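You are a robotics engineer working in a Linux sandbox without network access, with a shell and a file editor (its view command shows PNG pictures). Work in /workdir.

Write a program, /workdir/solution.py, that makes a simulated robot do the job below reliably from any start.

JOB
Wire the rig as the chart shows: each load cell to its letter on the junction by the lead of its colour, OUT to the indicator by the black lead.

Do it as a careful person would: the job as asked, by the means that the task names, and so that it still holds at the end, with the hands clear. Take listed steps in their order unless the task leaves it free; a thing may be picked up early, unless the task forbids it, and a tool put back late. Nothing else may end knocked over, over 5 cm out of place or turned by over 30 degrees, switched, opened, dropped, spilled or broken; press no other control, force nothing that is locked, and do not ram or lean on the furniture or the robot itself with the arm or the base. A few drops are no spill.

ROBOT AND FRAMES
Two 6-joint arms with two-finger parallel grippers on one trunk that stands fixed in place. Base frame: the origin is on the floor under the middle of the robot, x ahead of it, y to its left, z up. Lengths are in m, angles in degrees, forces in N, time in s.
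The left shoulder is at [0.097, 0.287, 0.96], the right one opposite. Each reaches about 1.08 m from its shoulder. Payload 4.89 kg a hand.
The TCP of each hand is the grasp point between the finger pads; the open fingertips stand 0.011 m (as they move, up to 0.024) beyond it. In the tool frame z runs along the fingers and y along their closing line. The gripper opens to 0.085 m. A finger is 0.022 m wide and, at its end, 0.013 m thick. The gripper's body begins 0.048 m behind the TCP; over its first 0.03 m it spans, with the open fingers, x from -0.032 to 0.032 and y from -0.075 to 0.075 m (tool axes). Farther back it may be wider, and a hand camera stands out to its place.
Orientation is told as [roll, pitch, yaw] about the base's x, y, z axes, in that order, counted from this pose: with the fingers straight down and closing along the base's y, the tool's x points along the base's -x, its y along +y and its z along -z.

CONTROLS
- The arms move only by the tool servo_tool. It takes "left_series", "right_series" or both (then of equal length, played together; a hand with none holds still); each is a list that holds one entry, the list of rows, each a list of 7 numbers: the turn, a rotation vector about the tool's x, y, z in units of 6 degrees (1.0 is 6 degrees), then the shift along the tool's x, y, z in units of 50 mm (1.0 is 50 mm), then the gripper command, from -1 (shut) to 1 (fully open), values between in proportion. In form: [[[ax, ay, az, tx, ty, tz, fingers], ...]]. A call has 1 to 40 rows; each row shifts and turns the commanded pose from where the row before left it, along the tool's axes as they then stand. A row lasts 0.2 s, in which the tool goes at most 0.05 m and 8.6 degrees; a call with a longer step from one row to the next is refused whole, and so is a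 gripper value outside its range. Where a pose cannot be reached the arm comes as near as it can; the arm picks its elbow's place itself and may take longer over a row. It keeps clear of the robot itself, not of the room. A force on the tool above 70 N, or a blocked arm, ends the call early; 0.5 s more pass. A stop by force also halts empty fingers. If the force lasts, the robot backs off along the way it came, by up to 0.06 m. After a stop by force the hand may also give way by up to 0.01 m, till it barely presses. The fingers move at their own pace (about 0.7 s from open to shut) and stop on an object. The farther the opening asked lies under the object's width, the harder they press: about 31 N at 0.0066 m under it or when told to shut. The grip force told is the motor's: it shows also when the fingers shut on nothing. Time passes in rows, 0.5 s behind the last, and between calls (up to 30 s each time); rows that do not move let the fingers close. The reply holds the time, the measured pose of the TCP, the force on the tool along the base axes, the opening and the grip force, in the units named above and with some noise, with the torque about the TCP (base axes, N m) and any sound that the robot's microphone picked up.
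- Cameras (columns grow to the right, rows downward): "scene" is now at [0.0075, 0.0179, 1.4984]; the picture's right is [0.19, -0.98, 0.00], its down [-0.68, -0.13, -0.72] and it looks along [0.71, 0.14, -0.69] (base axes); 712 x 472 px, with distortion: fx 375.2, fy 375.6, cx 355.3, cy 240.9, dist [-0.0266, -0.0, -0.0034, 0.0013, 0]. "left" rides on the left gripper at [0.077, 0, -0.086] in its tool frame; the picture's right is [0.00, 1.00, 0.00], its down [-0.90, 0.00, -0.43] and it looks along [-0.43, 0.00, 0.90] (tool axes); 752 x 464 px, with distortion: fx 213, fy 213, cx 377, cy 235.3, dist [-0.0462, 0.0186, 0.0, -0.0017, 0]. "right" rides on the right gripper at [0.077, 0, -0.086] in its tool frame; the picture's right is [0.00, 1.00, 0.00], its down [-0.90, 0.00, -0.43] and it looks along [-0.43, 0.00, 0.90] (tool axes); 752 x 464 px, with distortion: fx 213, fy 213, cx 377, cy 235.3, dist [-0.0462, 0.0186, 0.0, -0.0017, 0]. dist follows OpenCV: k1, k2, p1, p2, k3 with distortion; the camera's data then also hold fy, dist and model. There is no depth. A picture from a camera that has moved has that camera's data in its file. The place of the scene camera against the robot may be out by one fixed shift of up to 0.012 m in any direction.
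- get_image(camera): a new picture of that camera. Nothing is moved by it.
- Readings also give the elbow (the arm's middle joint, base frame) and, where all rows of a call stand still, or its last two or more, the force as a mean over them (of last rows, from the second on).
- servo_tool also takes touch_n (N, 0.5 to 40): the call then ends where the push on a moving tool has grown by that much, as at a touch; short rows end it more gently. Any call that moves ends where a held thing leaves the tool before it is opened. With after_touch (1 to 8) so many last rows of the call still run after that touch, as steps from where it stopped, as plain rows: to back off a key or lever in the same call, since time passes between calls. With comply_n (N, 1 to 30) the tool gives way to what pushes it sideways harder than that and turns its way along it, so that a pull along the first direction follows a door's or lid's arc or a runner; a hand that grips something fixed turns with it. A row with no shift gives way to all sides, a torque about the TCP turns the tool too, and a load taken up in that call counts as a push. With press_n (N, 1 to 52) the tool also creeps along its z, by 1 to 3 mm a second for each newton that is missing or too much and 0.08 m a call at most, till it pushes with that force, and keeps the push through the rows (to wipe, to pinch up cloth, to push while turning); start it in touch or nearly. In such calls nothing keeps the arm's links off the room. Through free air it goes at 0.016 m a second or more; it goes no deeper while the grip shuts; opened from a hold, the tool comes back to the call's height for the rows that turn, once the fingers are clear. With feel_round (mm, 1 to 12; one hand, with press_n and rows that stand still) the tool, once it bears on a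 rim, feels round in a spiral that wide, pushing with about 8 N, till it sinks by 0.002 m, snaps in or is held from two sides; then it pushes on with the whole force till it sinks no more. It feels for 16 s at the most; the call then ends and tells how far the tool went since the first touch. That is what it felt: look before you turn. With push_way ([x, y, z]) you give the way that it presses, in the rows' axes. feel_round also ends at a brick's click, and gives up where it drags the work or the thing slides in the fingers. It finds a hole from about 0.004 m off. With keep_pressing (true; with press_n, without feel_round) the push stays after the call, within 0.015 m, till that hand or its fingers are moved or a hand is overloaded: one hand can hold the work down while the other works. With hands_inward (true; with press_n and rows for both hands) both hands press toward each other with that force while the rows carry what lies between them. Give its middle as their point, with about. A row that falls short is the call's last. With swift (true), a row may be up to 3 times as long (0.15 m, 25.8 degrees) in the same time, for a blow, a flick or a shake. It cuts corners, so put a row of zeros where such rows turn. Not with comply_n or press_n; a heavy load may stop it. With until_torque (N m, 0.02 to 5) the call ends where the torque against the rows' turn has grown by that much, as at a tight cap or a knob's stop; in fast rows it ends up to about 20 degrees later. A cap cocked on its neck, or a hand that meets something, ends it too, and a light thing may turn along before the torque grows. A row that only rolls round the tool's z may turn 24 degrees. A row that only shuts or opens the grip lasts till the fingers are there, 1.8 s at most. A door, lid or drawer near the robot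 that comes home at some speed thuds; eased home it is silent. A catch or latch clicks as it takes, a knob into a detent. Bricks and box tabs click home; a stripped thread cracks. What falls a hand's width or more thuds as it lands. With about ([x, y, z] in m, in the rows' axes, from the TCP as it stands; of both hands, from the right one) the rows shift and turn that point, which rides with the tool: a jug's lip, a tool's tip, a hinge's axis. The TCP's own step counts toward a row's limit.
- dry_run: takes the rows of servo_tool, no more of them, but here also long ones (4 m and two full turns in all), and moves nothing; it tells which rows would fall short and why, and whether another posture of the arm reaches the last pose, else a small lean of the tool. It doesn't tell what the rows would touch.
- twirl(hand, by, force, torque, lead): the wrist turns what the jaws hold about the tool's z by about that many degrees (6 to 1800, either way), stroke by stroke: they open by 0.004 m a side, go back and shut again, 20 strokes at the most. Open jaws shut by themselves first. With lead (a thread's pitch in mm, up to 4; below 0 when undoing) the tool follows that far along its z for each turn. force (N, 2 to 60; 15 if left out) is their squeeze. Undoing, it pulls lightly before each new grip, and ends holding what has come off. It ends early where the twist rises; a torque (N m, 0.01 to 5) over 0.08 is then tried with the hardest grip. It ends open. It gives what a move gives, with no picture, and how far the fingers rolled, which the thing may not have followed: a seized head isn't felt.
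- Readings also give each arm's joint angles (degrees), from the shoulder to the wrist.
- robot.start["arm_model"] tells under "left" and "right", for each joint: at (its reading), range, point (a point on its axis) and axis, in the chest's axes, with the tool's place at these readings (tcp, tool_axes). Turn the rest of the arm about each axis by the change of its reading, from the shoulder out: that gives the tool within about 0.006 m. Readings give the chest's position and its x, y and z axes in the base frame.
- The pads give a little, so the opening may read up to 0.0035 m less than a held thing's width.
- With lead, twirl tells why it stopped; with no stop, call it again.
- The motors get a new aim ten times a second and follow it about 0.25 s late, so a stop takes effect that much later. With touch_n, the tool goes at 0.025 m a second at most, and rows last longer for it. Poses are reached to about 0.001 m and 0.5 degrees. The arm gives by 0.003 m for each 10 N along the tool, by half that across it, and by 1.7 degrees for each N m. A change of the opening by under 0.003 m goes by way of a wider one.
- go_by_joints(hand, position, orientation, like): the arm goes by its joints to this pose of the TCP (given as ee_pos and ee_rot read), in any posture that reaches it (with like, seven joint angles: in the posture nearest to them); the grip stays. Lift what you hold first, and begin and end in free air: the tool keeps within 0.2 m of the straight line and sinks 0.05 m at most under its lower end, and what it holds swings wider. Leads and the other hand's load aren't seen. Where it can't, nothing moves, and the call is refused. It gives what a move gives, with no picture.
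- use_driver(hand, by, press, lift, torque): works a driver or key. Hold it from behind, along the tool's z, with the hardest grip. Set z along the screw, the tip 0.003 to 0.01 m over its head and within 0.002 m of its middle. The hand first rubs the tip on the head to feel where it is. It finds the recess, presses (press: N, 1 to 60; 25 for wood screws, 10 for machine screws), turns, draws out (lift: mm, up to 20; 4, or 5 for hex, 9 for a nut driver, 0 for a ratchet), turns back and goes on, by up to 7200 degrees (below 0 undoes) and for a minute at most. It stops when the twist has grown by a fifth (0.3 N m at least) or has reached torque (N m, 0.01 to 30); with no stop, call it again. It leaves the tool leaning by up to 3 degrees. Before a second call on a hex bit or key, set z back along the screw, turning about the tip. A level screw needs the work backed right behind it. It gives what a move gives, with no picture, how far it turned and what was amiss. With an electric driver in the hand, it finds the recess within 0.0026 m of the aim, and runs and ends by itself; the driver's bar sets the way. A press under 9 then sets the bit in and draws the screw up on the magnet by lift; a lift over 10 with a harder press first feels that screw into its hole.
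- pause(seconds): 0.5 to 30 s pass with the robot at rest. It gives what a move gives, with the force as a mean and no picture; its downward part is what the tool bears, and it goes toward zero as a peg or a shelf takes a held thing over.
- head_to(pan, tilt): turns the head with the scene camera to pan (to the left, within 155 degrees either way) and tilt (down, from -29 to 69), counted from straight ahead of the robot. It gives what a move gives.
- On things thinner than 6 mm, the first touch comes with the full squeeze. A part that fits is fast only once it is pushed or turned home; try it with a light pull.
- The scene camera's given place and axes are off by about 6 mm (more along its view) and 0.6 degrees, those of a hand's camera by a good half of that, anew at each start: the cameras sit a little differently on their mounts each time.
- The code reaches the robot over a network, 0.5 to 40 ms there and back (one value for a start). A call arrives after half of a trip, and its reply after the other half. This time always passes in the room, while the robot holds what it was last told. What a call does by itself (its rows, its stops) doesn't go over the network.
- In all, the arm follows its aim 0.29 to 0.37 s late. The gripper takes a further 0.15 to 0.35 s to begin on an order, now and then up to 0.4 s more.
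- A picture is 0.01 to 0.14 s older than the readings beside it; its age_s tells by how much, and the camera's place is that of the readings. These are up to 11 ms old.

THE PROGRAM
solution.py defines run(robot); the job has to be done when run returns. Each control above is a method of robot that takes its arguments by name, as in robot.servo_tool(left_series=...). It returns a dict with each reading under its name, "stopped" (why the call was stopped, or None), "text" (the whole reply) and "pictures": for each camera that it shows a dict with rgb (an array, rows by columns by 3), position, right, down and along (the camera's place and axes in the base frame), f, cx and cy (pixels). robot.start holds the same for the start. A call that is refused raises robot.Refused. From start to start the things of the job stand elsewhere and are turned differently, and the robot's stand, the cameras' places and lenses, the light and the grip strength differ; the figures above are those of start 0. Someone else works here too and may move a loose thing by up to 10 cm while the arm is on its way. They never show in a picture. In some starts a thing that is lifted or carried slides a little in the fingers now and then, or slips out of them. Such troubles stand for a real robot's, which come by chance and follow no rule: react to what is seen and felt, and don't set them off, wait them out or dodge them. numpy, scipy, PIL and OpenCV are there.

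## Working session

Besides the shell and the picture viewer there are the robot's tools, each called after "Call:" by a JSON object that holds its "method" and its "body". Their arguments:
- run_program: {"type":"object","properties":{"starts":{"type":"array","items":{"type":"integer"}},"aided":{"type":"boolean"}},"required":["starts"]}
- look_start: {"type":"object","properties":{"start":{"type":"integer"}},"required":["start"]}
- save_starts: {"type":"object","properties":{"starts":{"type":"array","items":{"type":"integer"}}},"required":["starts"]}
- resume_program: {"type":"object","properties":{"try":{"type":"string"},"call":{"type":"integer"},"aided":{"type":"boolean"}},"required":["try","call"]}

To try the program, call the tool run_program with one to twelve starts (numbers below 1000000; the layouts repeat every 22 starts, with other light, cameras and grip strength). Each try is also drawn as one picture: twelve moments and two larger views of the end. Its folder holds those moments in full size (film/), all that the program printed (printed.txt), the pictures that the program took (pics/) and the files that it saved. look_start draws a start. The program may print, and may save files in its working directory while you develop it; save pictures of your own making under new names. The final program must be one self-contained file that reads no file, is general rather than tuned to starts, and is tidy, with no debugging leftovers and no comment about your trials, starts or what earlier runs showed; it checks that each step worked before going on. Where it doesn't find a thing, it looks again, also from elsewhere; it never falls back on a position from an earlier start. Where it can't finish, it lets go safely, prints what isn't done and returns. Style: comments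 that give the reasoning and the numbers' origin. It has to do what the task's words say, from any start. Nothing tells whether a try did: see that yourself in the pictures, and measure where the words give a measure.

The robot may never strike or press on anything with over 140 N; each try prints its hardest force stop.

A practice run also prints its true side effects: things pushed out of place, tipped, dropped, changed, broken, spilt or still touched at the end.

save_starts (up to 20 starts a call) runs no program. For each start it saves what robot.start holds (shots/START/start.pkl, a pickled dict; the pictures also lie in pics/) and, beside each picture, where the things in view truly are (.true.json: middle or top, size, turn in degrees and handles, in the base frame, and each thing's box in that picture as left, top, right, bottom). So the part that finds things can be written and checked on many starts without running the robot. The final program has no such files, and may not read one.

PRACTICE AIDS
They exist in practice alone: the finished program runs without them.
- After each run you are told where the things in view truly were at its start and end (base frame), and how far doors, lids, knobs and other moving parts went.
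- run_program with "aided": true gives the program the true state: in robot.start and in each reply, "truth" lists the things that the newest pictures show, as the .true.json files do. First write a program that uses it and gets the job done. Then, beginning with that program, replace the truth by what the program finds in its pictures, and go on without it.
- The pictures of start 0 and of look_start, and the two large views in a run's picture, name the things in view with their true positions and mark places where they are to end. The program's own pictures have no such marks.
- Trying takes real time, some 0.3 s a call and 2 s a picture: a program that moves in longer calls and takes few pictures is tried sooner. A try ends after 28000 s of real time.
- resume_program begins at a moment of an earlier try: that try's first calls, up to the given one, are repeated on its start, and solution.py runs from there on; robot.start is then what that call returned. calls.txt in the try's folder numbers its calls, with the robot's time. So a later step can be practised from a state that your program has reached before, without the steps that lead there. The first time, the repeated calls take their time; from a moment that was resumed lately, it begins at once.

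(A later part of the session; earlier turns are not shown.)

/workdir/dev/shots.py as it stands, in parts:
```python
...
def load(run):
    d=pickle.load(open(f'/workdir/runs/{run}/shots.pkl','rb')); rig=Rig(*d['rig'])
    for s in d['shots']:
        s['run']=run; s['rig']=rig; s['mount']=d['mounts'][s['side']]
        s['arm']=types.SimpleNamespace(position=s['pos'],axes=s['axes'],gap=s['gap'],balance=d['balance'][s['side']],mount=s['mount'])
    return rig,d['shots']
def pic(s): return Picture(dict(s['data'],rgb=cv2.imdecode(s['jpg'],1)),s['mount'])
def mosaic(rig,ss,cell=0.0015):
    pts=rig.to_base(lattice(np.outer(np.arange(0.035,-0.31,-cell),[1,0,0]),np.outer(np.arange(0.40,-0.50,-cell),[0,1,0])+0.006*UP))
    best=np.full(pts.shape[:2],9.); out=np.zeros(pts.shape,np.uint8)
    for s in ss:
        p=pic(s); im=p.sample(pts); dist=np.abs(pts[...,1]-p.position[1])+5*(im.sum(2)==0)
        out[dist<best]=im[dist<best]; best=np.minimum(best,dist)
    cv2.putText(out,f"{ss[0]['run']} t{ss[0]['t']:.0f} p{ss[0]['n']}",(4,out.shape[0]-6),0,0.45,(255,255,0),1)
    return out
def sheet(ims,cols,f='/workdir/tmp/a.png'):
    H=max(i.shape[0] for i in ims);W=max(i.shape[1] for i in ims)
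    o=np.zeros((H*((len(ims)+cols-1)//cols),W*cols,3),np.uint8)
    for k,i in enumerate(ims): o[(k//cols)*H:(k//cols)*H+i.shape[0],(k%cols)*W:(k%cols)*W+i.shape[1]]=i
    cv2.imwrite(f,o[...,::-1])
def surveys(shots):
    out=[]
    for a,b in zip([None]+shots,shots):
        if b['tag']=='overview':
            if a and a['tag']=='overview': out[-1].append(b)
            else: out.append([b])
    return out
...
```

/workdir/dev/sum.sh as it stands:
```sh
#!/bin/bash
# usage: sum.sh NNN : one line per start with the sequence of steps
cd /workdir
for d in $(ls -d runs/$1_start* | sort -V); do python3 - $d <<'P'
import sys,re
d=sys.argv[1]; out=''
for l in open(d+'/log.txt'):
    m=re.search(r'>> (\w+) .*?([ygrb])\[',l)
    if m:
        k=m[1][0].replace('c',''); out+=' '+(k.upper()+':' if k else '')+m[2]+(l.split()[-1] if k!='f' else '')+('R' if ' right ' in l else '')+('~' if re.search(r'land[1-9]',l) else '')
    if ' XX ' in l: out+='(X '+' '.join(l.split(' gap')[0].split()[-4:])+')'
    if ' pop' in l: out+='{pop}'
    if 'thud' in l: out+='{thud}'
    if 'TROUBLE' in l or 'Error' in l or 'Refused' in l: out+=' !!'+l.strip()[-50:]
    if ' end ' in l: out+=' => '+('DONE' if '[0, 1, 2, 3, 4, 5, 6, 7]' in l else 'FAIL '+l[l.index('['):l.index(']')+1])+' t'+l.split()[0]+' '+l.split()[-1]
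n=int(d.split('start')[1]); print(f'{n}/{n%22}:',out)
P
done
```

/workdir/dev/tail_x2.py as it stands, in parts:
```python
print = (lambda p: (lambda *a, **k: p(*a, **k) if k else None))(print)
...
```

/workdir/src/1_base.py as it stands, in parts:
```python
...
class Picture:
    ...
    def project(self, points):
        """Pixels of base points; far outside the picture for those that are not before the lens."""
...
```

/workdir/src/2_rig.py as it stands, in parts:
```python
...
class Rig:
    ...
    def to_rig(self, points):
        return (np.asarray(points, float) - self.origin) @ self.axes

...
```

Call:
{"method": "run_program", "body": {"starts": [44,45,47,48,50,51,52,53,54,55,58,63], "aided": true}}

```text
start 44: the program ran to its end; ended at 622 s after 413 calls; force stops 0; side effects: none; picture: runs/012_start44/film.png
truly, at the start (base frame, m): red lead middle [0.668, 0.245, 0.743]; red plug middle [0.657, 0.376, 0.748], turned -33.0 degrees; red plug middle [0.7, 0.348, 0.748], turned -33.0 degrees; black lead middle [0.805, 0.208, 0.743]; black plug middle [0.755, 0.321, 0.748], turned 12.0 degrees; black plug middle [0.806, 0.332, 0.748], turned 12.0 degrees; yellow lead middle [0.763, -0.094, 0.745]; yellow plug middle [0.671, 0.011, 0.748], turned -140.0 degrees; yellow plug middle [0.709, 0.029, 0.748], turned 29.0 degrees; green lead middle [0.727, -0.054, 0.743]; green plug middle [0.771, 0.072, 0.748], turned -35.0 degrees; green plug middle [0.821, 0.043, 0.748], turned 154.0 degrees
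truly, at the end (base frame, m): red lead middle [0.769, 0.163, 0.759]; red plug middle [0.88, 0.28, 0.78], turned 68.0 degrees; red plug middle [0.88, 0.093, 0.78], turned -89.0 degrees; black lead middle [0.764, 0.01, 0.759]; black plug middle [0.88, 0.049, 0.78], turned -59.0 degrees; black plug middle [0.88, -0.055, 0.78], turned -92.0 degrees; yellow lead middle [0.809, 0.315, 0.766]; yellow plug middle [0.88, 0.45, 0.78], turned 76.0 degrees; yellow plug middle [0.88, 0.181, 0.78], turned 90.0 degrees; green lead middle [0.762, 0.261, 0.758]; green plug middle [0.88, 0.365, 0.78], turned 93.0 degrees; green plug middle [0.879, 0.138, 0.78], turned 85.0 degrees; knurled weight top middle [0.3, 0.785, 0.768], turned 90.0 degrees; yellow duster middle [0.765, -0.497, 0.765]

start 45: the program ran to its end; ended at 416 s after 267 calls; force stops 0; side effects: none; picture: runs/012_start45/film.png
truly, at the start (base frame, m): red lead middle [0.765, 0.208, 0.745]; red plug middle [0.69, 0.315, 0.748], turned 25.0 degrees; red plug middle [0.736, 0.329, 0.748], turned 23.0 degrees; black lead middle [0.806, 0.268, 0.743]; black plug middle [0.791, 0.391, 0.748], turned -4.0 degrees; black plug middle [0.843, 0.386, 0.748], turned 173.0 degrees; yellow lead middle [0.712, -0.165, 0.743]; yellow plug middle [0.687, -0.029, 0.748], turned 0.0 degrees; yellow plug middle [0.739, -0.029, 0.748], turned 0.0 degrees; green lead middle [0.766, -0.014, 0.743]; green plug middle [0.726, 0.119, 0.748], turned 167.0 degrees; green plug middle [0.775, 0.106, 0.748], turned -13.0 degrees; yellow duster middle [0.765, -0.497, 0.765]
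truly, at the end (base frame, m): red lead middle [0.799, 0.203, 0.769]; red plug middle [0.88, 0.28, 0.78], turned -91.0 degrees; red plug middle [0.88, 0.094, 0.78], turned -97.0 degrees; black lead middle [0.764, 0.009, 0.758]; black plug middle [0.88, 0.049, 0.78], turned 90.0 degrees; black plug middle [0.88, -0.055, 0.78], turned -90.0 degrees; yellow lead middle [0.814, 0.284, 0.778]; yellow plug middle [0.88, 0.45, 0.78], turned 88.0 degrees; yellow plug middle [0.88, 0.181, 0.78], turned 88.0 degrees; green lead middle [0.793, 0.218, 0.765]; green plug middle [0.88, 0.365, 0.78], turned 89.0 degrees; green plug middle [0.88, 0.137, 0.78], turned 87.0 degrees; yellow duster middle [0.765, -0.497, 0.765]

start 47: the program ran to its end; ended at 603 s after 393 calls; force stops 0; side effects: none; picture: runs/012_start47/film.png
truly, at the start (base frame, m): red lead middle [0.683, 0.251, 0.743]; red plug middle [0.656, 0.373, 0.748], turned -6.0 degrees; red plug middle [0.707, 0.367, 0.748], turned -6.0 degrees; black lead middle [0.741, 0.362, 0.743]; black plug middle [0.728, 0.488, 0.748], turned -34.0 degrees; black plug middle [0.771, 0.459, 0.748], turned -34.0 degrees; yellow lead middle [0.737, 0.078, 0.743]; yellow plug middle [0.713, 0.21, 0.748], turned 7.0 degrees; yellow plug middle [0.764, 0.217, 0.748], turned 7.0 degrees; green lead middle [0.852, -0.044, 0.743]; green plug middle [0.788, 0.065, 0.748], turned -150.0 degrees; green plug middle [0.833, 0.092, 0.748], turned 30.0 degrees
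truly, at the end (base frame, m): red lead middle [0.808, 0.234, 0.77]; red plug middle [0.88, 0.33, 0.78], turned -104.0 degrees; red plug middle [0.88, 0.143, 0.78], turned -80.0 degrees; black lead middle [0.773, 0.034, 0.764]; black plug middle [0.879, 0.099, 0.781], turned 114.0 degrees; black plug middle [0.88, -0.005, 0.78], turned 91.0 degrees; yellow lead middle [0.788, 0.364, 0.766]; yellow plug middle [0.88, 0.5, 0.78], turned -90.0 degrees; yellow plug middle [0.879, 0.232, 0.78], turned -95.0 degrees; green lead middle [0.763, 0.299, 0.756]; green plug middle [0.88, 0.415, 0.78], turned -96.0 degrees; green plug middle [0.879, 0.188, 0.78], turned 87.0 degrees; knurled weight top middle [0.3, 0.835, 0.768], turned 90.0 degrees; yellow duster middle [0.765, -0.447, 0.765]

start 48: the program ran to its end; ended at 495 s after 305 calls; force stops 0; side effects: none; picture: runs/012_start48/film.png
truly, at the start (base frame, m): red lead middle [0.718, 0.228, 0.745]; red plug middle [0.659, 0.343, 0.748], turned 15.0 degrees; red plug middle [0.709, 0.356, 0.747], turned 14.0 degrees; black lead middle [0.749, 0.315, 0.743]; black plug middle [0.757, 0.438, 0.748], turned -16.0 degrees; black plug middle [0.807, 0.424, 0.748], turned -15.0 degrees; yellow lead middle [0.729, -0.007, 0.743]; yellow plug middle [0.659, 0.113, 0.748], turned 20.0 degrees; yellow plug middle [0.708, 0.13, 0.748], turned 20.0 degrees; green lead middle [0.829, -0.044, 0.743]; green plug middle [0.796, 0.085, 0.748], turned -179.0 degrees; green plug middle [0.848, 0.088, 0.748], turned 177.0 degrees
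truly, at the end (base frame, m): red lead middle [0.812, 0.162, 0.763]; red plug middle [0.88, 0.28, 0.78], turned 127.0 degrees; red plug middle [0.88, 0.093, 0.78], turned 87.0 degrees; black lead middle [0.801, 0.06, 0.767]; black plug middle [0.88, 0.049, 0.78], turned -89.0 degrees; black plug middle [0.88, -0.054, 0.78], turned 88.0 degrees; yellow lead middle [0.808, 0.256, 0.769]; yellow plug middle [0.88, 0.181, 0.78], turned -90.0 degrees; yellow plug middle [0.88, 0.449, 0.78], turned -88.0 degrees; green lead middle [0.772, 0.228, 0.76]; green plug middle [0.879, 0.365, 0.78], turned -104.0 degrees; green plug middle [0.88, 0.137, 0.78], turned 90.0 degrees; knurled weight top middle [0.3, 0.785, 0.768], turned 90.0 degrees; yellow duster middle [0.765, -0.497, 0.765]

start 50: the program ran to its end; ended at 1069 s after 660 calls; force stops 0; side effects: none; picture: runs/012_start50/film.png
truly, at the start (base frame, m): red lead middle [0.694, 0.248, 0.743]; red plug middle [0.674, 0.376, 0.748], turned -3.0 degrees; red plug middle [0.726, 0.373, 0.748], turned -3.0 degrees; black lead middle [0.761, 0.135, 0.743]; black plug middle [0.812, 0.248, 0.748], turned -37.0 degrees; black plug middle [0.854, 0.217, 0.748], turned -36.0 degrees; yellow lead middle [0.756, -0.149, 0.744]; yellow plug middle [0.659, -0.049, 0.748], turned 33.0 degrees; yellow plug middle [0.702, -0.021, 0.747], turned 33.0 degrees; green lead middle [0.842, -0.146, 0.764]; green plug middle [0.792, -0.054, 0.747], turned -163.0 degrees; green plug middle [0.838, -0.04, 0.748], turned 16.0 degrees
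truly, at the end (base frame, m): red lead middle [0.774, 0.148, 0.769]; red plug middle [0.854, 0.244, 0.75], turned 116.0 degrees; red plug middle [0.88, 0.043, 0.78], turned 90.0 degrees; black lead middle [0.765, 0.133, 0.743]; black plug middle [0.813, 0.247, 0.748], turned -33.0 degrees; black plug middle [0.856, 0.216, 0.748], turned -36.0 degrees; yellow lead middle [0.797, 0.251, 0.778]; yellow plug middle [0.88, 0.4, 0.78], turned -89.0 degrees; yellow plug middle [0.879, 0.131, 0.781], turned -91.0 degrees; green lead middle [0.793, 0.21, 0.774]; green plug middle [0.88, 0.315, 0.78], turned 89.0 degrees; green plug middle [0.879, 0.087, 0.779], turned -96.0 degrees; yellow duster middle [0.765, -0.547, 0.765]; power bank middle [0.5, 0.925, 0.748], turned 12.0 degrees

start 51: the program ran to its end; ended at 672 s after 425 calls; force stops 0; side effects: none; picture: runs/012_start51/film.png
truly, at the start (base frame, m): red lead middle [0.723, 0.126, 0.744]; red plug middle [0.683, 0.25, 0.748], turned 7.0 degrees; red plug middle [0.734, 0.252, 0.748], turned 9.0 degrees; black lead middle [0.769, 0.213, 0.743]; black plug middle [0.751, 0.334, 0.748], turned -2.0 degrees; black plug middle [0.803, 0.333, 0.748], turned -4.0 degrees; yellow lead middle [0.679, -0.169, 0.743]; yellow plug middle [0.659, -0.032, 0.748], turned -2.0 degrees; yellow plug middle [0.711, -0.034, 0.748], turned -2.0 degrees; green lead middle [0.8, -0.161, 0.743]; green plug middle [0.813, -0.028, 0.748], turned 163.0 degrees; green plug middle [0.862, -0.043, 0.748], turned -16.0 degrees; yellow duster middle [0.765, -0.547, 0.765]
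truly, at the end (base frame, m): red lead middle [0.818, 0.124, 0.759]; red plug middle [0.88, 0.23, 0.78], turned 86.0 degrees; red plug middle [0.88, 0.043, 0.78], turned 98.0 degrees; black lead middle [0.772, -0.06, 0.767]; black plug middle [0.88, -0.001, 0.78], turned 90.0 degrees; black plug middle [0.88, -0.105, 0.78], turned 90.0 degrees; yellow lead middle [0.763, 0.266, 0.758]; yellow plug middle [0.88, 0.4, 0.78], turned 74.0 degrees; yellow plug middle [0.88, 0.131, 0.78], turned 85.0 degrees; green lead middle [0.78, 0.199, 0.759]; green plug middle [0.88, 0.087, 0.78], turned -90.0 degrees; green plug middle [0.88, 0.315, 0.78], turned -88.0 degrees; yellow duster middle [0.765, -0.547, 0.765]; power bank middle [0.5, 0.925, 0.748], turned 12.0 degrees

start 52: the program ran to its end; ended at 903 s after 541 calls; force stops 0; side effects: none; picture: runs/012_start52/film.png
truly, at the start (base frame, m): red lead middle [0.831, 0.392, 0.748]; red plug middle [0.74, 0.481, 0.748], turned -145.0 degrees; red plug middle [0.782, 0.511, 0.748], turned 35.0 degrees; black lead middle [0.753, 0.247, 0.743]; black plug middle [0.797, 0.363, 0.748], turned -33.0 degrees; black plug middle [0.84, 0.334, 0.748], turned -33.0 degrees; yellow lead middle [0.69, -0.114, 0.743]; yellow plug middle [0.653, 0.02, 0.748], turned 5.0 degrees; yellow plug middle [0.705, 0.024, 0.748], turned 5.0 degrees; green lead middle [0.855, -0.098, 0.743]; green plug middle [0.796, 0.014, 0.748], turned -152.0 degrees; green plug middle [0.842, 0.038, 0.748], turned 28.0 degrees
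truly, at the end (base frame, m): red lead middle [0.83, 0.225, 0.77]; red plug middle [0.88, 0.28, 0.78], turned 90.0 degrees; red plug middle [0.88, 0.093, 0.78], turned -88.0 degrees; black lead middle [0.773, 0.004, 0.757]; black plug middle [0.879, -0.055, 0.781], turned 97.0 degrees; black plug middle [0.879, 0.049, 0.779], turned -83.0 degrees; yellow lead middle [0.763, 0.304, 0.757]; yellow plug middle [0.88, 0.45, 0.78], turned -86.0 degrees; yellow plug middle [0.879, 0.181, 0.779], turned 86.0 degrees; green lead middle [0.765, 0.256, 0.756]; green plug middle [0.878, 0.364, 0.78], turned 90.0 degrees; green plug middle [0.88, 0.137, 0.779], turned -85.0 degrees; yellow duster middle [0.765, -0.497, 0.765]

start 53: the program ran to its end; ended at 466 s after 291 calls; force stops 0; side effects: none; picture: runs/012_start53/film.png
truly, at the start (base frame, m): red lead middle [0.743, 0.399, 0.743]; red plug middle [0.702, 0.512, 0.748], turned 23.0 degrees; red plug middle [0.75, 0.532, 0.748], turned 23.0 degrees; black lead middle [0.795, 0.212, 0.743]; black plug middle [0.776, 0.334, 0.748], turned -3.0 degrees; black plug middle [0.828, 0.331, 0.748], turned -1.0 degrees; yellow lead middle [0.719, -0.043, 0.743]; yellow plug middle [0.681, 0.09, 0.748], turned 5.0 degrees; yellow plug middle [0.733, 0.095, 0.748], turned 6.0 degrees; green lead middle [0.864, -0.002, 0.743]; green plug middle [0.833, 0.123, 0.748], turned -174.0 degrees; green plug middle [0.877, 0.135, 0.748], turned 11.0 degrees
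truly, at the end (base frame, m): red lead middle [0.791, 0.235, 0.771]; red plug middle [0.88, 0.33, 0.78], turned 89.0 degrees; red plug middle [0.88, 0.143, 0.78], turned 89.0 degrees; black lead middle [0.762, 0.052, 0.758]; black plug middle [0.879, 0.099, 0.779], turned 81.0 degrees; black plug middle [0.88, -0.005, 0.78], turned 81.0 degrees; yellow lead middle [0.764, 0.348, 0.77]; yellow plug middle [0.877, 0.5, 0.78], turned -69.0 degrees; yellow plug middle [0.878, 0.23, 0.781], turned 101.0 degrees; green lead middle [0.765, 0.29, 0.759]; green plug middle [0.88, 0.415, 0.78], turned 90.0 degrees; green plug middle [0.88, 0.187, 0.78], turned 60.0 degrees; knurled weight top middle [0.3, 0.835, 0.768], turned 90.0 degrees; yellow duster middle [0.765, -0.447, 0.765]

start 54: the program ran to its end; ended at 703 s after 455 calls; force stops 0; side effects: none; picture: runs/012_start54/film.png
truly, at the start (base frame, m): red lead middle [0.716, 0.262, 0.743]; red plug middle [0.665, 0.38, 0.748], turned 12.0 degrees; red plug middle [0.715, 0.391, 0.748], turned 12.0 degrees; black lead middle [0.841, 0.269, 0.743]; black plug middle [0.827, 0.392, 0.748], turned -5.0 degrees; black plug middle [0.878, 0.387, 0.748], turned -5.0 degrees; yellow lead middle [0.746, -0.07, 0.745]; yellow plug middle [0.677, 0.051, 0.748], turned 19.0 degrees; yellow plug middle [0.724, 0.066, 0.748], turned 17.0 degrees; green lead middle [0.778, -0.087, 0.744]; green plug middle [0.828, 0.037, 0.748], turned -32.0 degrees; green plug middle [0.872, 0.008, 0.748], turned -34.0 degrees
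truly, at the end (base frame, m): red lead middle [0.783, 0.188, 0.767]; red plug middle [0.879, 0.28, 0.779], turned 89.0 degrees; red plug middle [0.88, 0.093, 0.78], turned 90.0 degrees; black lead middle [0.775, -0.022, 0.771]; black plug middle [0.88, 0.049, 0.78], turned 87.0 degrees; black plug middle [0.88, -0.055, 0.779], turned 90.0 degrees; yellow lead middle [0.628, 0.185, 0.718]; yellow plug middle [0.585, 0.214, 0.619], turned 170.0 degrees; yellow plug middle [0.593, 0.16, 0.591], turned 144.0 degrees; green lead middle [0.761, 0.244, 0.76]; green plug middle [0.879, 0.364, 0.779], turned -76.0 degrees; green plug middle [0.88, 0.137, 0.78], turned 88.0 degrees; yellow duster middle [0.765, -0.497, 0.765]

start 55: the program ran to its end; ended at 467 s after 297 calls; force stops 0; side effects: none; picture: runs/012_start55/film.png
truly, at the start (base frame, m): red lead middle [0.7, 0.405, 0.743]; red plug middle [0.669, 0.53, 0.748], turned 2.0 degrees; red plug middle [0.721, 0.532, 0.748], turned 2.0 degrees; black lead middle [0.845, 0.342, 0.743]; black plug middle [0.834, 0.466, 0.748], turned -7.0 degrees; black plug middle [0.885, 0.459, 0.748], turned -6.0 degrees; yellow lead middle [0.675, 0.083, 0.743]; yellow plug middle [0.684, 0.226, 0.748], turned -35.0 degrees; yellow plug middle [0.726, 0.196, 0.748], turned -35.0 degrees; green lead middle [0.859, 0.106, 0.743]; green plug middle [0.812, 0.228, 0.748], turned -164.0 degrees; green plug middle [0.862, 0.242, 0.748], turned 16.0 degrees
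truly, at the end (base frame, m): red lead middle [0.768, 0.292, 0.76]; red plug middle [0.88, 0.38, 0.78], turned 91.0 degrees; red plug middle [0.88, 0.193, 0.78], turned -87.0 degrees; black lead middle [0.866, 0.306, 0.743]; black plug middle [0.859, 0.425, 0.748], turned -3.0 degrees; black plug middle [0.883, 0.428, 0.748], turned 172.0 degrees; yellow lead middle [0.765, 0.403, 0.759]; yellow plug middle [0.879, 0.55, 0.779], turned -77.0 degrees; yellow plug middle [0.88, 0.281, 0.78], turned -88.0 degrees; green lead middle [0.762, 0.352, 0.758]; green plug middle [0.879, 0.465, 0.78], turned -94.0 degrees; green plug middle [0.88, 0.237, 0.78], turned -86.0 degrees; knurled weight top middle [0.3, 0.885, 0.768], turned 90.0 degrees

start 58: the program ran to its end; ended at 329 s after 213 calls; force stops 0; side effects: none; picture: runs/012_start58/film.png
truly, at the start (base frame, m): red lead middle [0.713, 0.271, 0.743]; red plug middle [0.666, 0.391, 0.748], turned 10.0 degrees; red plug middle [0.718, 0.4, 0.748], turned 10.0 degrees; black lead middle [0.87, 0.383, 0.743]; black plug middle [0.833, 0.481, 0.748], turned 36.0 degrees; black plug middle [0.875, 0.511, 0.748], turned 35.0 degrees; yellow lead middle [0.665, -0.037, 0.743]; yellow plug middle [0.695, 0.102, 0.748], turned -36.0 degrees; yellow plug middle [0.738, 0.072, 0.748], turned -36.0 degrees; green lead middle [0.797, -0.036, 0.743]; green plug middle [0.788, 0.098, 0.748], turned 172.0 degrees; green plug middle [0.839, 0.091, 0.748], turned -7.0 degrees
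truly, at the end (base frame, m): red lead middle [0.801, 0.222, 0.764]; red plug middle [0.88, 0.33, 0.78], turned -98.0 degrees; red plug middle [0.88, 0.143, 0.78], turned 91.0 degrees; black lead middle [0.87, 0.383, 0.743]; black plug middle [0.833, 0.481, 0.748], turned 36.0 degrees; black plug middle [0.875, 0.511, 0.748], turned 35.0 degrees; yellow lead middle [0.765, 0.35, 0.76]; yellow plug middle [0.879, 0.499, 0.78], turned -89.0 degrees; yellow plug middle [0.88, 0.231, 0.78], turned 90.0 degrees; green lead middle [0.763, 0.297, 0.757]; green plug middle [0.879, 0.415, 0.78], turned -89.0 degrees; green plug middle [0.88, 0.187, 0.78], turned 89.0 degrees; knurled weight top middle [0.3, 0.835, 0.768], turned 90.0 degrees; yellow duster middle [0.765, -0.447, 0.765]

start 63: the program ran to its end; ended at 478 s after 319 calls; force stops 0; side effects: none; picture: runs/012_start63/film.png
truly, at the start (base frame, m): red lead middle [0.645, 0.343, 0.743]; red plug middle [0.654, 0.472, 0.748], turned -16.0 degrees; red plug middle [0.704, 0.458, 0.748], turned -16.0 degrees; black lead middle [0.724, 0.25, 0.743]; black plug middle [0.772, 0.364, 0.748], turned -35.0 degrees; black plug middle [0.815, 0.334, 0.748], turned -35.0 degrees; yellow lead middle [0.752, -0.041, 0.744]; yellow plug middle [0.681, 0.077, 0.748], turned -158.0 degrees; yellow plug middle [0.729, 0.097, 0.748], turned -158.0 degrees; green lead middle [0.802, -0.127, 0.744]; green plug middle [0.831, 0.002, 0.748], turned -169.0 degrees; green plug middle [0.88, -0.017, 0.748], turned 156.0 degrees
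truly, at the end (base frame, m): red lead middle [0.788, 0.146, 0.767]; red plug middle [0.88, 0.28, 0.78], turned -95.0 degrees; red plug middle [0.88, 0.093, 0.78], turned -85.0 degrees; black lead middle [0.802, 0.061, 0.776]; black plug middle [0.88, 0.049, 0.78], turned 67.0 degrees; black plug middle [0.88, -0.055, 0.78], turned 89.0 degrees; yellow lead middle [0.786, 0.271, 0.775]; yellow plug middle [0.88, 0.45, 0.78], turned -89.0 degrees; yellow plug middle [0.88, 0.181, 0.78], turned -79.0 degrees; green lead middle [0.782, 0.228, 0.759]; green plug middle [0.879, 0.365, 0.779], turned 3.0 degrees; green plug middle [0.88, 0.137, 0.78], turned 89.0 degrees; yellow duster middle [0.765, -0.497, 0.765]
```

```bash
cd /workdir && dev/sum.sh 012
```

```text
44/0:  g1 g4 r5 r2 y0 y3 b6~(X is no longer there) b6~(X is no longer there) F:b{pop} g1(X in the fingers' way) g1 b6 L:b6{pop} b7 => DONE t621.6 970s
45/1:  g1 g4~ y0 y3 r5~ r2~ b6 L:b6{pop} b7 => DONE t416.0 726s
47/3:  g1 g4 r2 r5~ y0~ g4{pop} y3 b6 L:b6{pop} b7~(X on the plug alone) b7(X in the fingers' way) g1{pop} b7 => DONE t602.9 1026s
48/4:  g1 F:g g4 r2 r5 y3 L:y3{pop} y3 b6 b7~ => DONE t495.5 862s
50/6:  g1 F:g g4 r2 r5 y0(X did not go in) y0(X did not go in) y0 L:y0{pop} y0~(X is no longer there) F:y{pop} y0~(X taken as it lies) y0(X on the plug alone) y0~ g4{pop} r5 r2(X in the fingers' way) g4{pop} !!1064.5 c659 p157 TROUBLE too many steps failed => FAIL [0, 1, 3, 4, 5] t1068.9 1937s
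51/7:  g1 F:g(X or was held back) F:g(X or was held back) r2 r5~ y0 y3 L:g1{pop} g1 b6 F:b{pop}(X or was held back) g1 b7(X on the plug alone) F:b g1{pop} b7~ => DONE t672.5 1083s
52/8:  g1 g4 r2 r5 y3 L:y3{pop} L:y3{pop} L:y3{pop} L:y3{pop} y0 b6 L:b6{pop} L:b6{pop} L:b6{pop} b7(X did not go in) b7 => DONE t903.2 1718s
53/9:  g1 g4 r2 r5 y0 y3 b6 L:b6{pop} L:b6{pop} b7 => DONE t466.5 802s
54/10:  g1 g4 r2 r5 b6 F:b{pop} r2 F:y(X or was held back) b7 !!696.5 c454 p119 TROUBLE no loose plug can be taken => FAIL [1, 2, 4, 5, 6, 7] t703.4 1065s
55/11:  g1 g4(X taken as it lies) F:g g4(X on the plug alone) g4(X on the plug alone) g4(X on the plug alone) g4 y3 y0 r5 r2 !!460.9 c296 p70 TROUBLE no loose plug can be taken => FAIL [0, 1, 2, 3, 4, 5] t467.0 725s
58/14:  g1 g4 y0 y3 r2 r5~ !!322.6 c212 p51 TROUBLE no loose plug can be taken => FAIL [0, 1, 2, 3, 4, 5] t328.6 538s
63/19:  g1 F:g g4 y0 y3 r5 r2 b6 F:b g1{pop} b7 => DONE t477.6 791s
```

```bash
cd /workdir
python3 dev/shots.py 012_start54:0,1,2,3,4 012_start52:0,4,5,6,7,8,9 012_start58:0,6 012_start55:0,1,2,11
```

```text
(no output)
```

View /workdir/tmp/a.png

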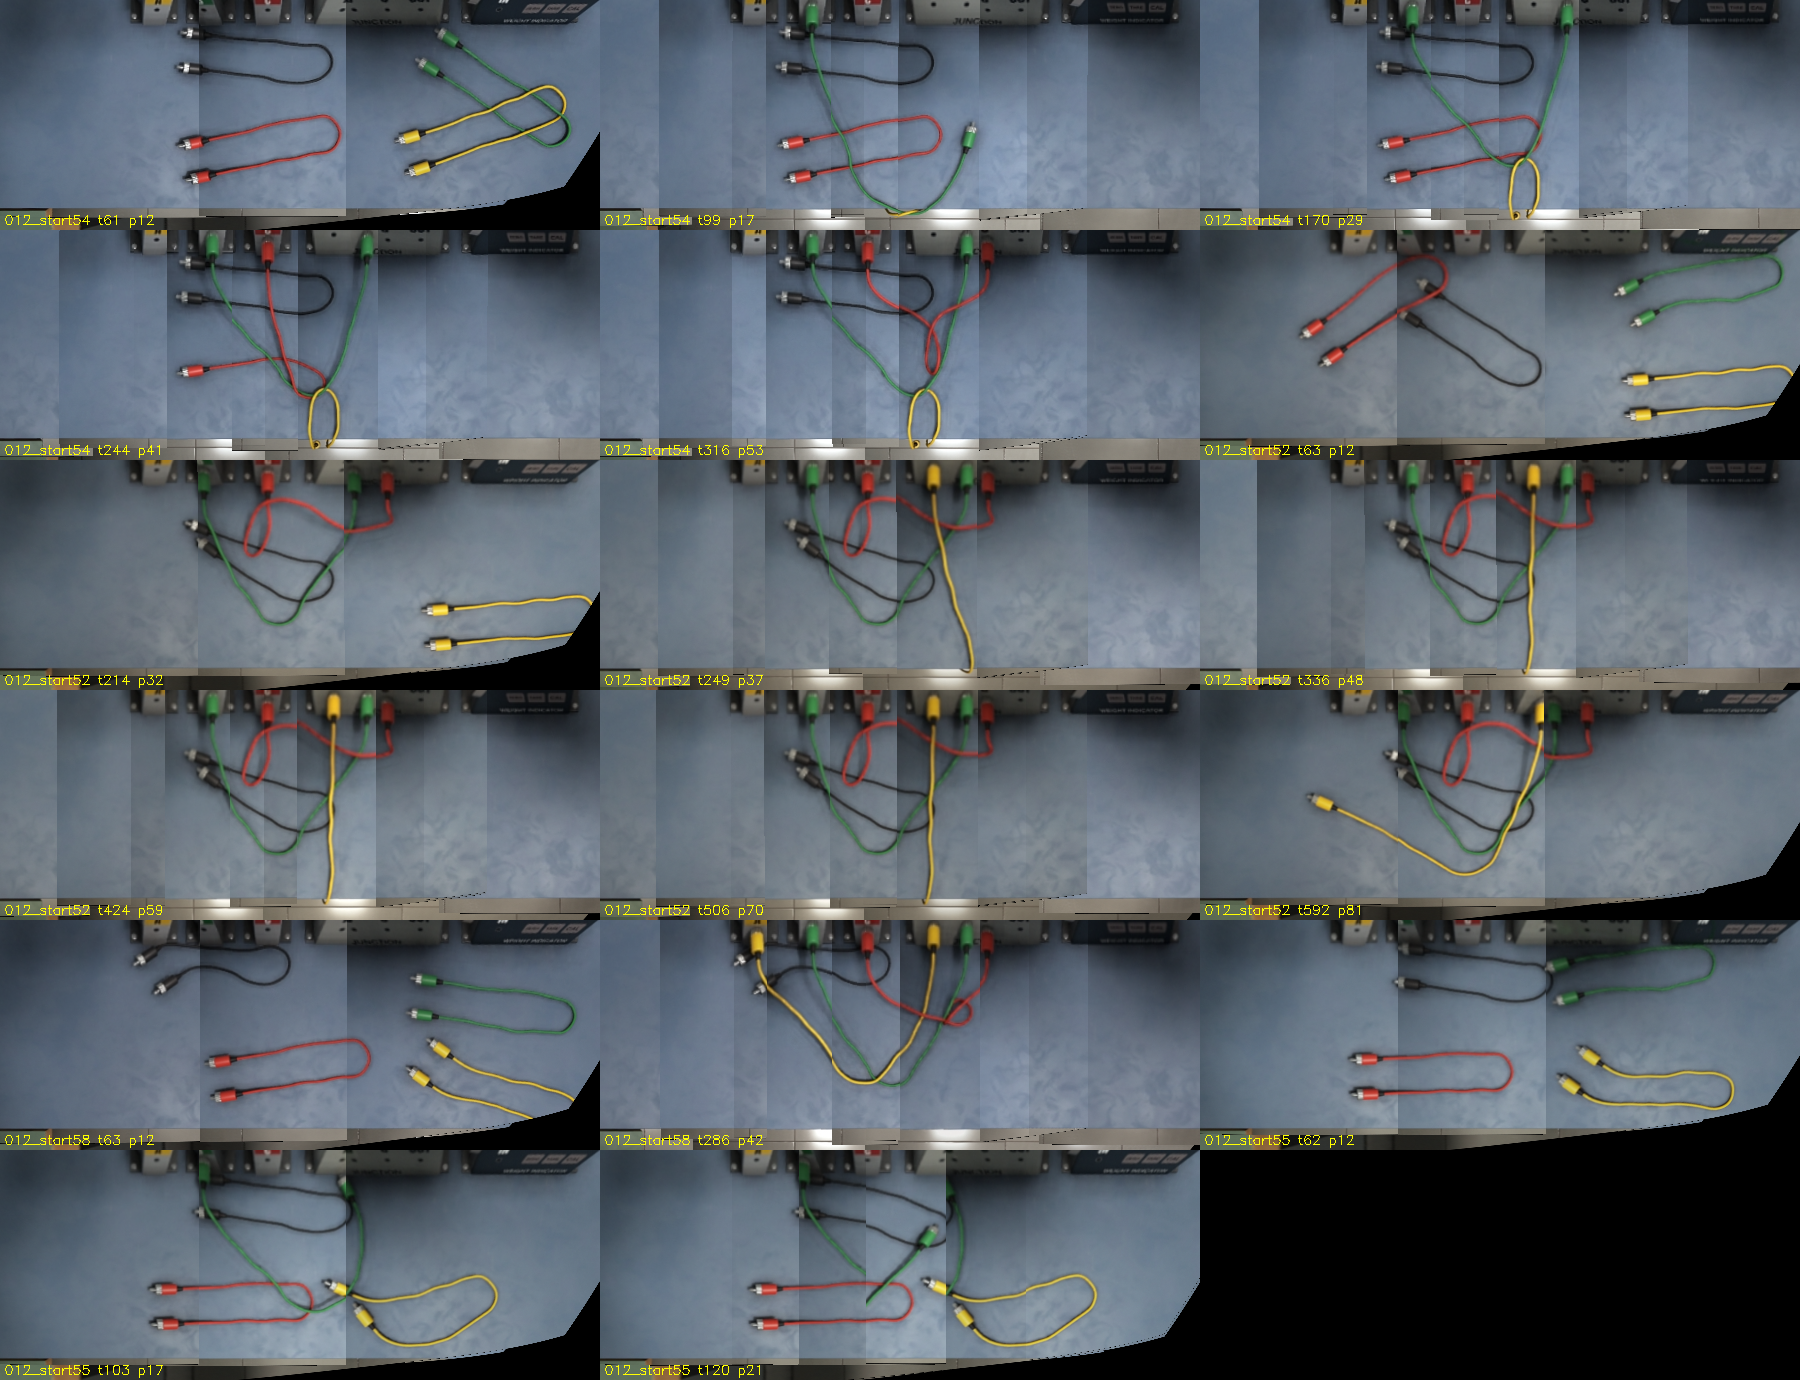

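```bash
cd /workdir && grep -h "plug_in\|lay_down" runs/012_*/log.txt | grep -o "slid [-0-9.None]*" | awk '{printf "%.1f ", $2*1000}'; echo; grep " ! " runs/012_*/log.txt | grep -v "changed by as much\|snap\|pop None" | cut -c10-170 | head; echo; grep -A9 ">> connect G(y" runs/012_start50/log.txt | head -24 | cut -c1-150; echo; grep -B1 -A3 ">> fetch" runs/012_start51/log.txt | head -12 | cut -c1-170; grep -A2 "L\?lay_anew" runs/012_start4[457]/log.txt | grep -B1 ">>" | cut -c1-150; grep -B1 ">> lay_anew" runs/012_start4[457]/log.txt runs/012_start53/log.txt | grep survey | cut -c1-150
```

```text
-1.0 -1.5 0.5 -0.7 0.3 -1.0 -0.2 -1.7 0.0 -1.5 1.8 -1.7 -1.2 -1.0 0.3 -0.7 1.5 -1.2 -0.7 -2.0 -1.2 -2.0 -4.2 0.5 -0.7 -4.0 0.3 0.3 1.0 0.0 -0.5 -0.2 -1.0 -3.7 1.3 0.0 -2.7 -5.5 1.0 -0.7 -1.0 -0.2 -1.7 1.8 2.5 -2.0 0.8 -1.0 -2.2 -4.2 0.5 -0.7 -0.7 0.3 -2.0 0.0 1.3 -0.7 2.8 -0.7 1.5 0.0 -2.7 -1.7 1.5 -0.7 -0.2 0.3 1.0 -3.0 -2.5 -2.2 8.3 -0.2 -2.5 -2.5 -7.2 -1.2 0.5 -1.5 0.0 0.3 0.5 -4.0 2.8 -3.5 -4.5 -2.0 -0.5 -1.5 -0.7 -0.7 1.3 -2.2 -0.5 -0.5 -2.0 -0.5 -3.5 1.3 -2.5 4.0 -0.5 0.3 -2.0 1.3 0.5 -3.7 -1.0 -1.5 -2.5 -1.5 -0.5 -0.7 -1.7 -1.0 
start44/log.txt: 434.4 c286 p73    ! servo_tool pop  [0.4, -0.6, -0.4]
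start44/log.txt: 547.5 c369 p91    ! servo_tool pop  [0.2, 0.2, 0.0]
start45/log.txt: 339.1 c223 p49    ! servo_tool pop  [0.3, 0.5, -0.4]
start47/log.txt: 305.8 c197 p47    ! servo_tool pop  [1.0, -0.4, 0.1]
start47/log.txt: 405.2 c267 p61    ! servo_tool pop  [0.0, -0.4, 1.2]
start47/log.txt: 544.8 c351 p81    ! servo_tool pop  [-0.3, 0.0, -0.2]
start48/log.txt: 336.2 c209 p49    ! servo_tool pop  [0.4, -0.2, 0.1]
start50/log.txt: 670.8 c419 p101    ! servo_tool pop  [-0.6, -0.8, -0.3]
start50/log.txt: 737.2 c455 p109    ! servo_tool pop, pop  [1.9, 0.3, -0.6]
start50/log.txt: 916.6 c561 p135    ! servo_tool pop  [-0.2, -0.6, -0.5]

 436.9 c273 p72 >> connect G(y[-115,-27,8 h77 r0 s0.57] left grip(-3.9,19.4 l10) c0.03 land0) 0
 448.5 c277 p73 close_look -> y[-116,-26,8 h76 r0 s0.64] 
 455.8 c282 p73 pick -> grip(-3.9,19.4 l10) gap 15.6 at [-119.  -40.   65.]
 466.0 c287 p74    ! servo_tool None row 11 (left hand): the force on the tool changed by as much as was asked; the  [-2.8, -1.3, 1.5]
 470.6 c290 p74    ! servo_tool None row 9 (left hand): the force on the tool changed by as much as was asked; the c [-2.7, -0.6, 0.8]
 475.6 c293 p74    ! servo_tool None row 11 (left hand): the force on the tool changed by as much as was asked; the  [0.2, -0.3, -0.5]
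 483.7 c298 p74 lay_down ->  slid 0.0017500000000000224
 483.7 c298 p74 XX connect the plug did not go in gap 15.4 at [-117.  200.   26.]
 495.2 c309 p77 survey ->  y[-114,200,8 h55 r-0 s0.60]   b[-42,-15,8 h54 r0 s0.57] b[-81,16,8 h55 r-0 s0.37] F1245
 528.5 c331 p84 survey ->  y[-113,199,8 h59 r-0 s0.67]   b[-42,-15,8 h54 r0 s0.55] b[-82,17,8 h58 r-0 s0.49] F1245
 528.5 c331 p84 >> connect G(y[-113,199,8 h59 r-0 s0.67] left grip(-3.9,19.4 l10) c0.03 land0) 0
 538.9 c335 p85 close_look -> y[-113,199,8 h58 r-0 s0.81] 
 546.1 c340 p85 pick -> grip(-3.9,19.4 l10) gap 15.7 at [-121.  187.   66.]
 555.3 c345 p86    ! servo_tool None row 12 (left hand): the force on the tool changed by as much as was asked; the  [-1.8, -0.7, 2.9]
 560.2 c348 p86    ! servo_tool None row 10 (left hand): the force on the tool changed by as much as was asked; the  [-2.6, -0.3, 0.9]
 565.7 c351 p86    ! servo_tool None row 12 (left hand): the force on the tool changed by as much as was asked; the  [1.4, 0.1, -2.5]
 573.9 c356 p86 lay_down ->  slid 0.002500000000000023
 573.9 c356 p86 XX connect the plug did not go in gap 15.4 at [-98. 100.  27.]
 585.2 c367 p89 survey ->  y[-84,141,8 h20 r-0 s0.74] y[-272,-44,8 h171 r0 s0.29]   b[-42,-15,8 h53 r-0 s0.56] b[-84,19,8 h66 r0 s0.31] F1245
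 585.2 c367 p89 >> connect G(y[-84,141,8 h20 r-0 s0.74] left grip(-3.9,19.4 l10) c0.03 land0) 0
 592.3 c370 p90 close_look -> y[-84,142,8 h19 r0 s0.81] 
 599.1 c375 p90 pick -> grip(-3.9,19.4 l10) gap 14.8 at [-97. 137.  66.]
 607.1 c380 p91    ! servo_tool snap row 11 (left hand): the force on the tool changed by as much as was asked; the  [-1.3, 1.0, -0.2]
 607.1 c380 p91 plug_in ->  slid -0.001999999999999981 gap 14.8 at [-21. 170.  59.]

 107.8 c68 p19 survey ->  y[-181,-253,8 h83 r-0 s0.64] y[-235,-262,8 h86 r-0 s0.63] g[-37,-237,8 h307 r-0 s0.72] r[-212,21,8 h96 r0 s0.71] r[-159,22,8 h94 r0 s0.60] b[-92
 107.8 c68 p19 >> fetch left [ 0.8501 -0.0072  0.7731]  g[-37,-237,8 h307 r-0 s0.72]
 119.2 c73 p19    ! servo_tool None row 4 (left hand): the held thing left the tool; the commanded pose is now the  [0.7, 0.2, -0.5]
 119.2 c73 p19 XX fetch the plug slipped out or was held back gap 0.0 at [ -61. -238.   34.]
 130.8 c84 p22 survey ->  y[-181,-253,8 h84 r-0 s0.64] y[-235,-262,8 h86 r0 s0.64] g[-31,-244,8 h311 r-0 s0.71] r[-211,21,8 h95 r-0 s0.71] r[-161,22,8 h100 r0 s0.67] b[-9
 130.8 c84 p22 >> fetch left [ 0.8454 -0.0136  0.7713]  g[-31,-244,8 h311 r-0 s0.71]
 144.4 c89 p22    ! servo_tool None row 3 (left hand): the held thing left the tool; the commanded pose is now the  [0.9, -0.3, -0.6]
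 144.4 c89 p22 XX fetch the plug slipped out or was held back gap 0.2 at [ -62. -244.   31.]
 156.0 c100 p25 survey ->  y[-181,-253,8 h84 r0 s0.64] y[-236,-262,8 h86 r0 s0.63] g[-19,-245,8 h300 r0 s0.65] r[-212,21,8 h96 r0 s0.70] r[-161,22,8 h98 r-0 s0.66] b[-24,
--
 436.7 c271 p59 survey ->     b[-50,86,8 h54 r-0 s0.48] F0123456
 436.7 c271 p59 >> fetch left [0.8363 0.3161 0.7731]  b[-50,86,8 h54 r-0 s0.48]
runs/012_start44/log.txt: 536.5 c364 p91 >> lay_anew G(b[-15,-231,40 h0 r0 s1.00] left grip(-3.9,14.7 l10) c0.25 land0) 6
--
--
runs/012_start45/log.txt: 329.8 c218 p49 >> lay_anew G(b[-15,-231,40 h0 r0 s1.00] left grip(-3.9,14.7 l10) c0.25 land0) 6
--
--
runs/012_start47/log.txt: 393.9 c262 p61 >> lay_anew G(b[-15,-231,40 h0 r0 s1.00] left grip(-3.9,14.7 l10) c0.25 land0) 6
runs/012_start44/log.txt- 536.5 c364 p91 survey ->      F0123456
runs/012_start45/log.txt- 329.8 c218 p49 survey ->      F0123456
runs/012_start47/log.txt- 393.9 c262 p61 survey ->      F0123456
runs/012_start53/log.txt- 329.6 c217 p49 survey ->      F0123456
runs/012_start53/log.txt- 379.8 c242 p53 survey ->      F0123456
```

```bash
cd /workdir && cat > tmp/t13.py <<'E'
import sys; sys.path.insert(0,'dev')
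from shots import *
ims=[]
for run,ns in [('012_start45',(49,54)),('012_start47',(61,66)),('012_start53',(49,53,57)),('012_start50',(47,71))]:
    rig,shots=load(run)
    for n in ns:
        S=min(surveys(shots),key=lambda S:min(abs(s['n']-n) for s in S)); m=mosaic(rig,S[:3])
        for t in S[1]['truth']:
            if t['name']=='black plug':
                p=rig.to_rig(t['centre']); cv2.circle(m,(int((0.4-p[1])/0.0015),int((0.035-p[0])/0.0015)),18,(255,0,255),1)
        ims.append(m)
rig,shots=load('012_start50'); row=[]
for s in shots:
    if s['tag']=='plug_in' and s['n'] in (74,86,91):
        p=pic(s); m,l=s['grip']; c=s['pos']+s['axes']@m
        t=min([t for t in s['truth'] if 'plug' in t['name']],key=lambda t:np.linalg.norm(t['centre']-c)); print(((np.array(t['centre'])-c)*1000).round(1))
        u,v=p.project(c).astype(int); ims.append((255*(cv2.resize(p.rgb[v-65:v+50,u-150:u+150],None,fx=2,fy=2,interpolation=cv2.INTER_CUBIC)[::-1,::-1]/255.)**0.7).astype(np.uint8))
sheet(ims,3)
E
python3 tmp/t13.py
```

```text
[-1.  -0.2  2.8]
[-2.1  0.3  3.9]
[-1.6  0.1  0.2]
```

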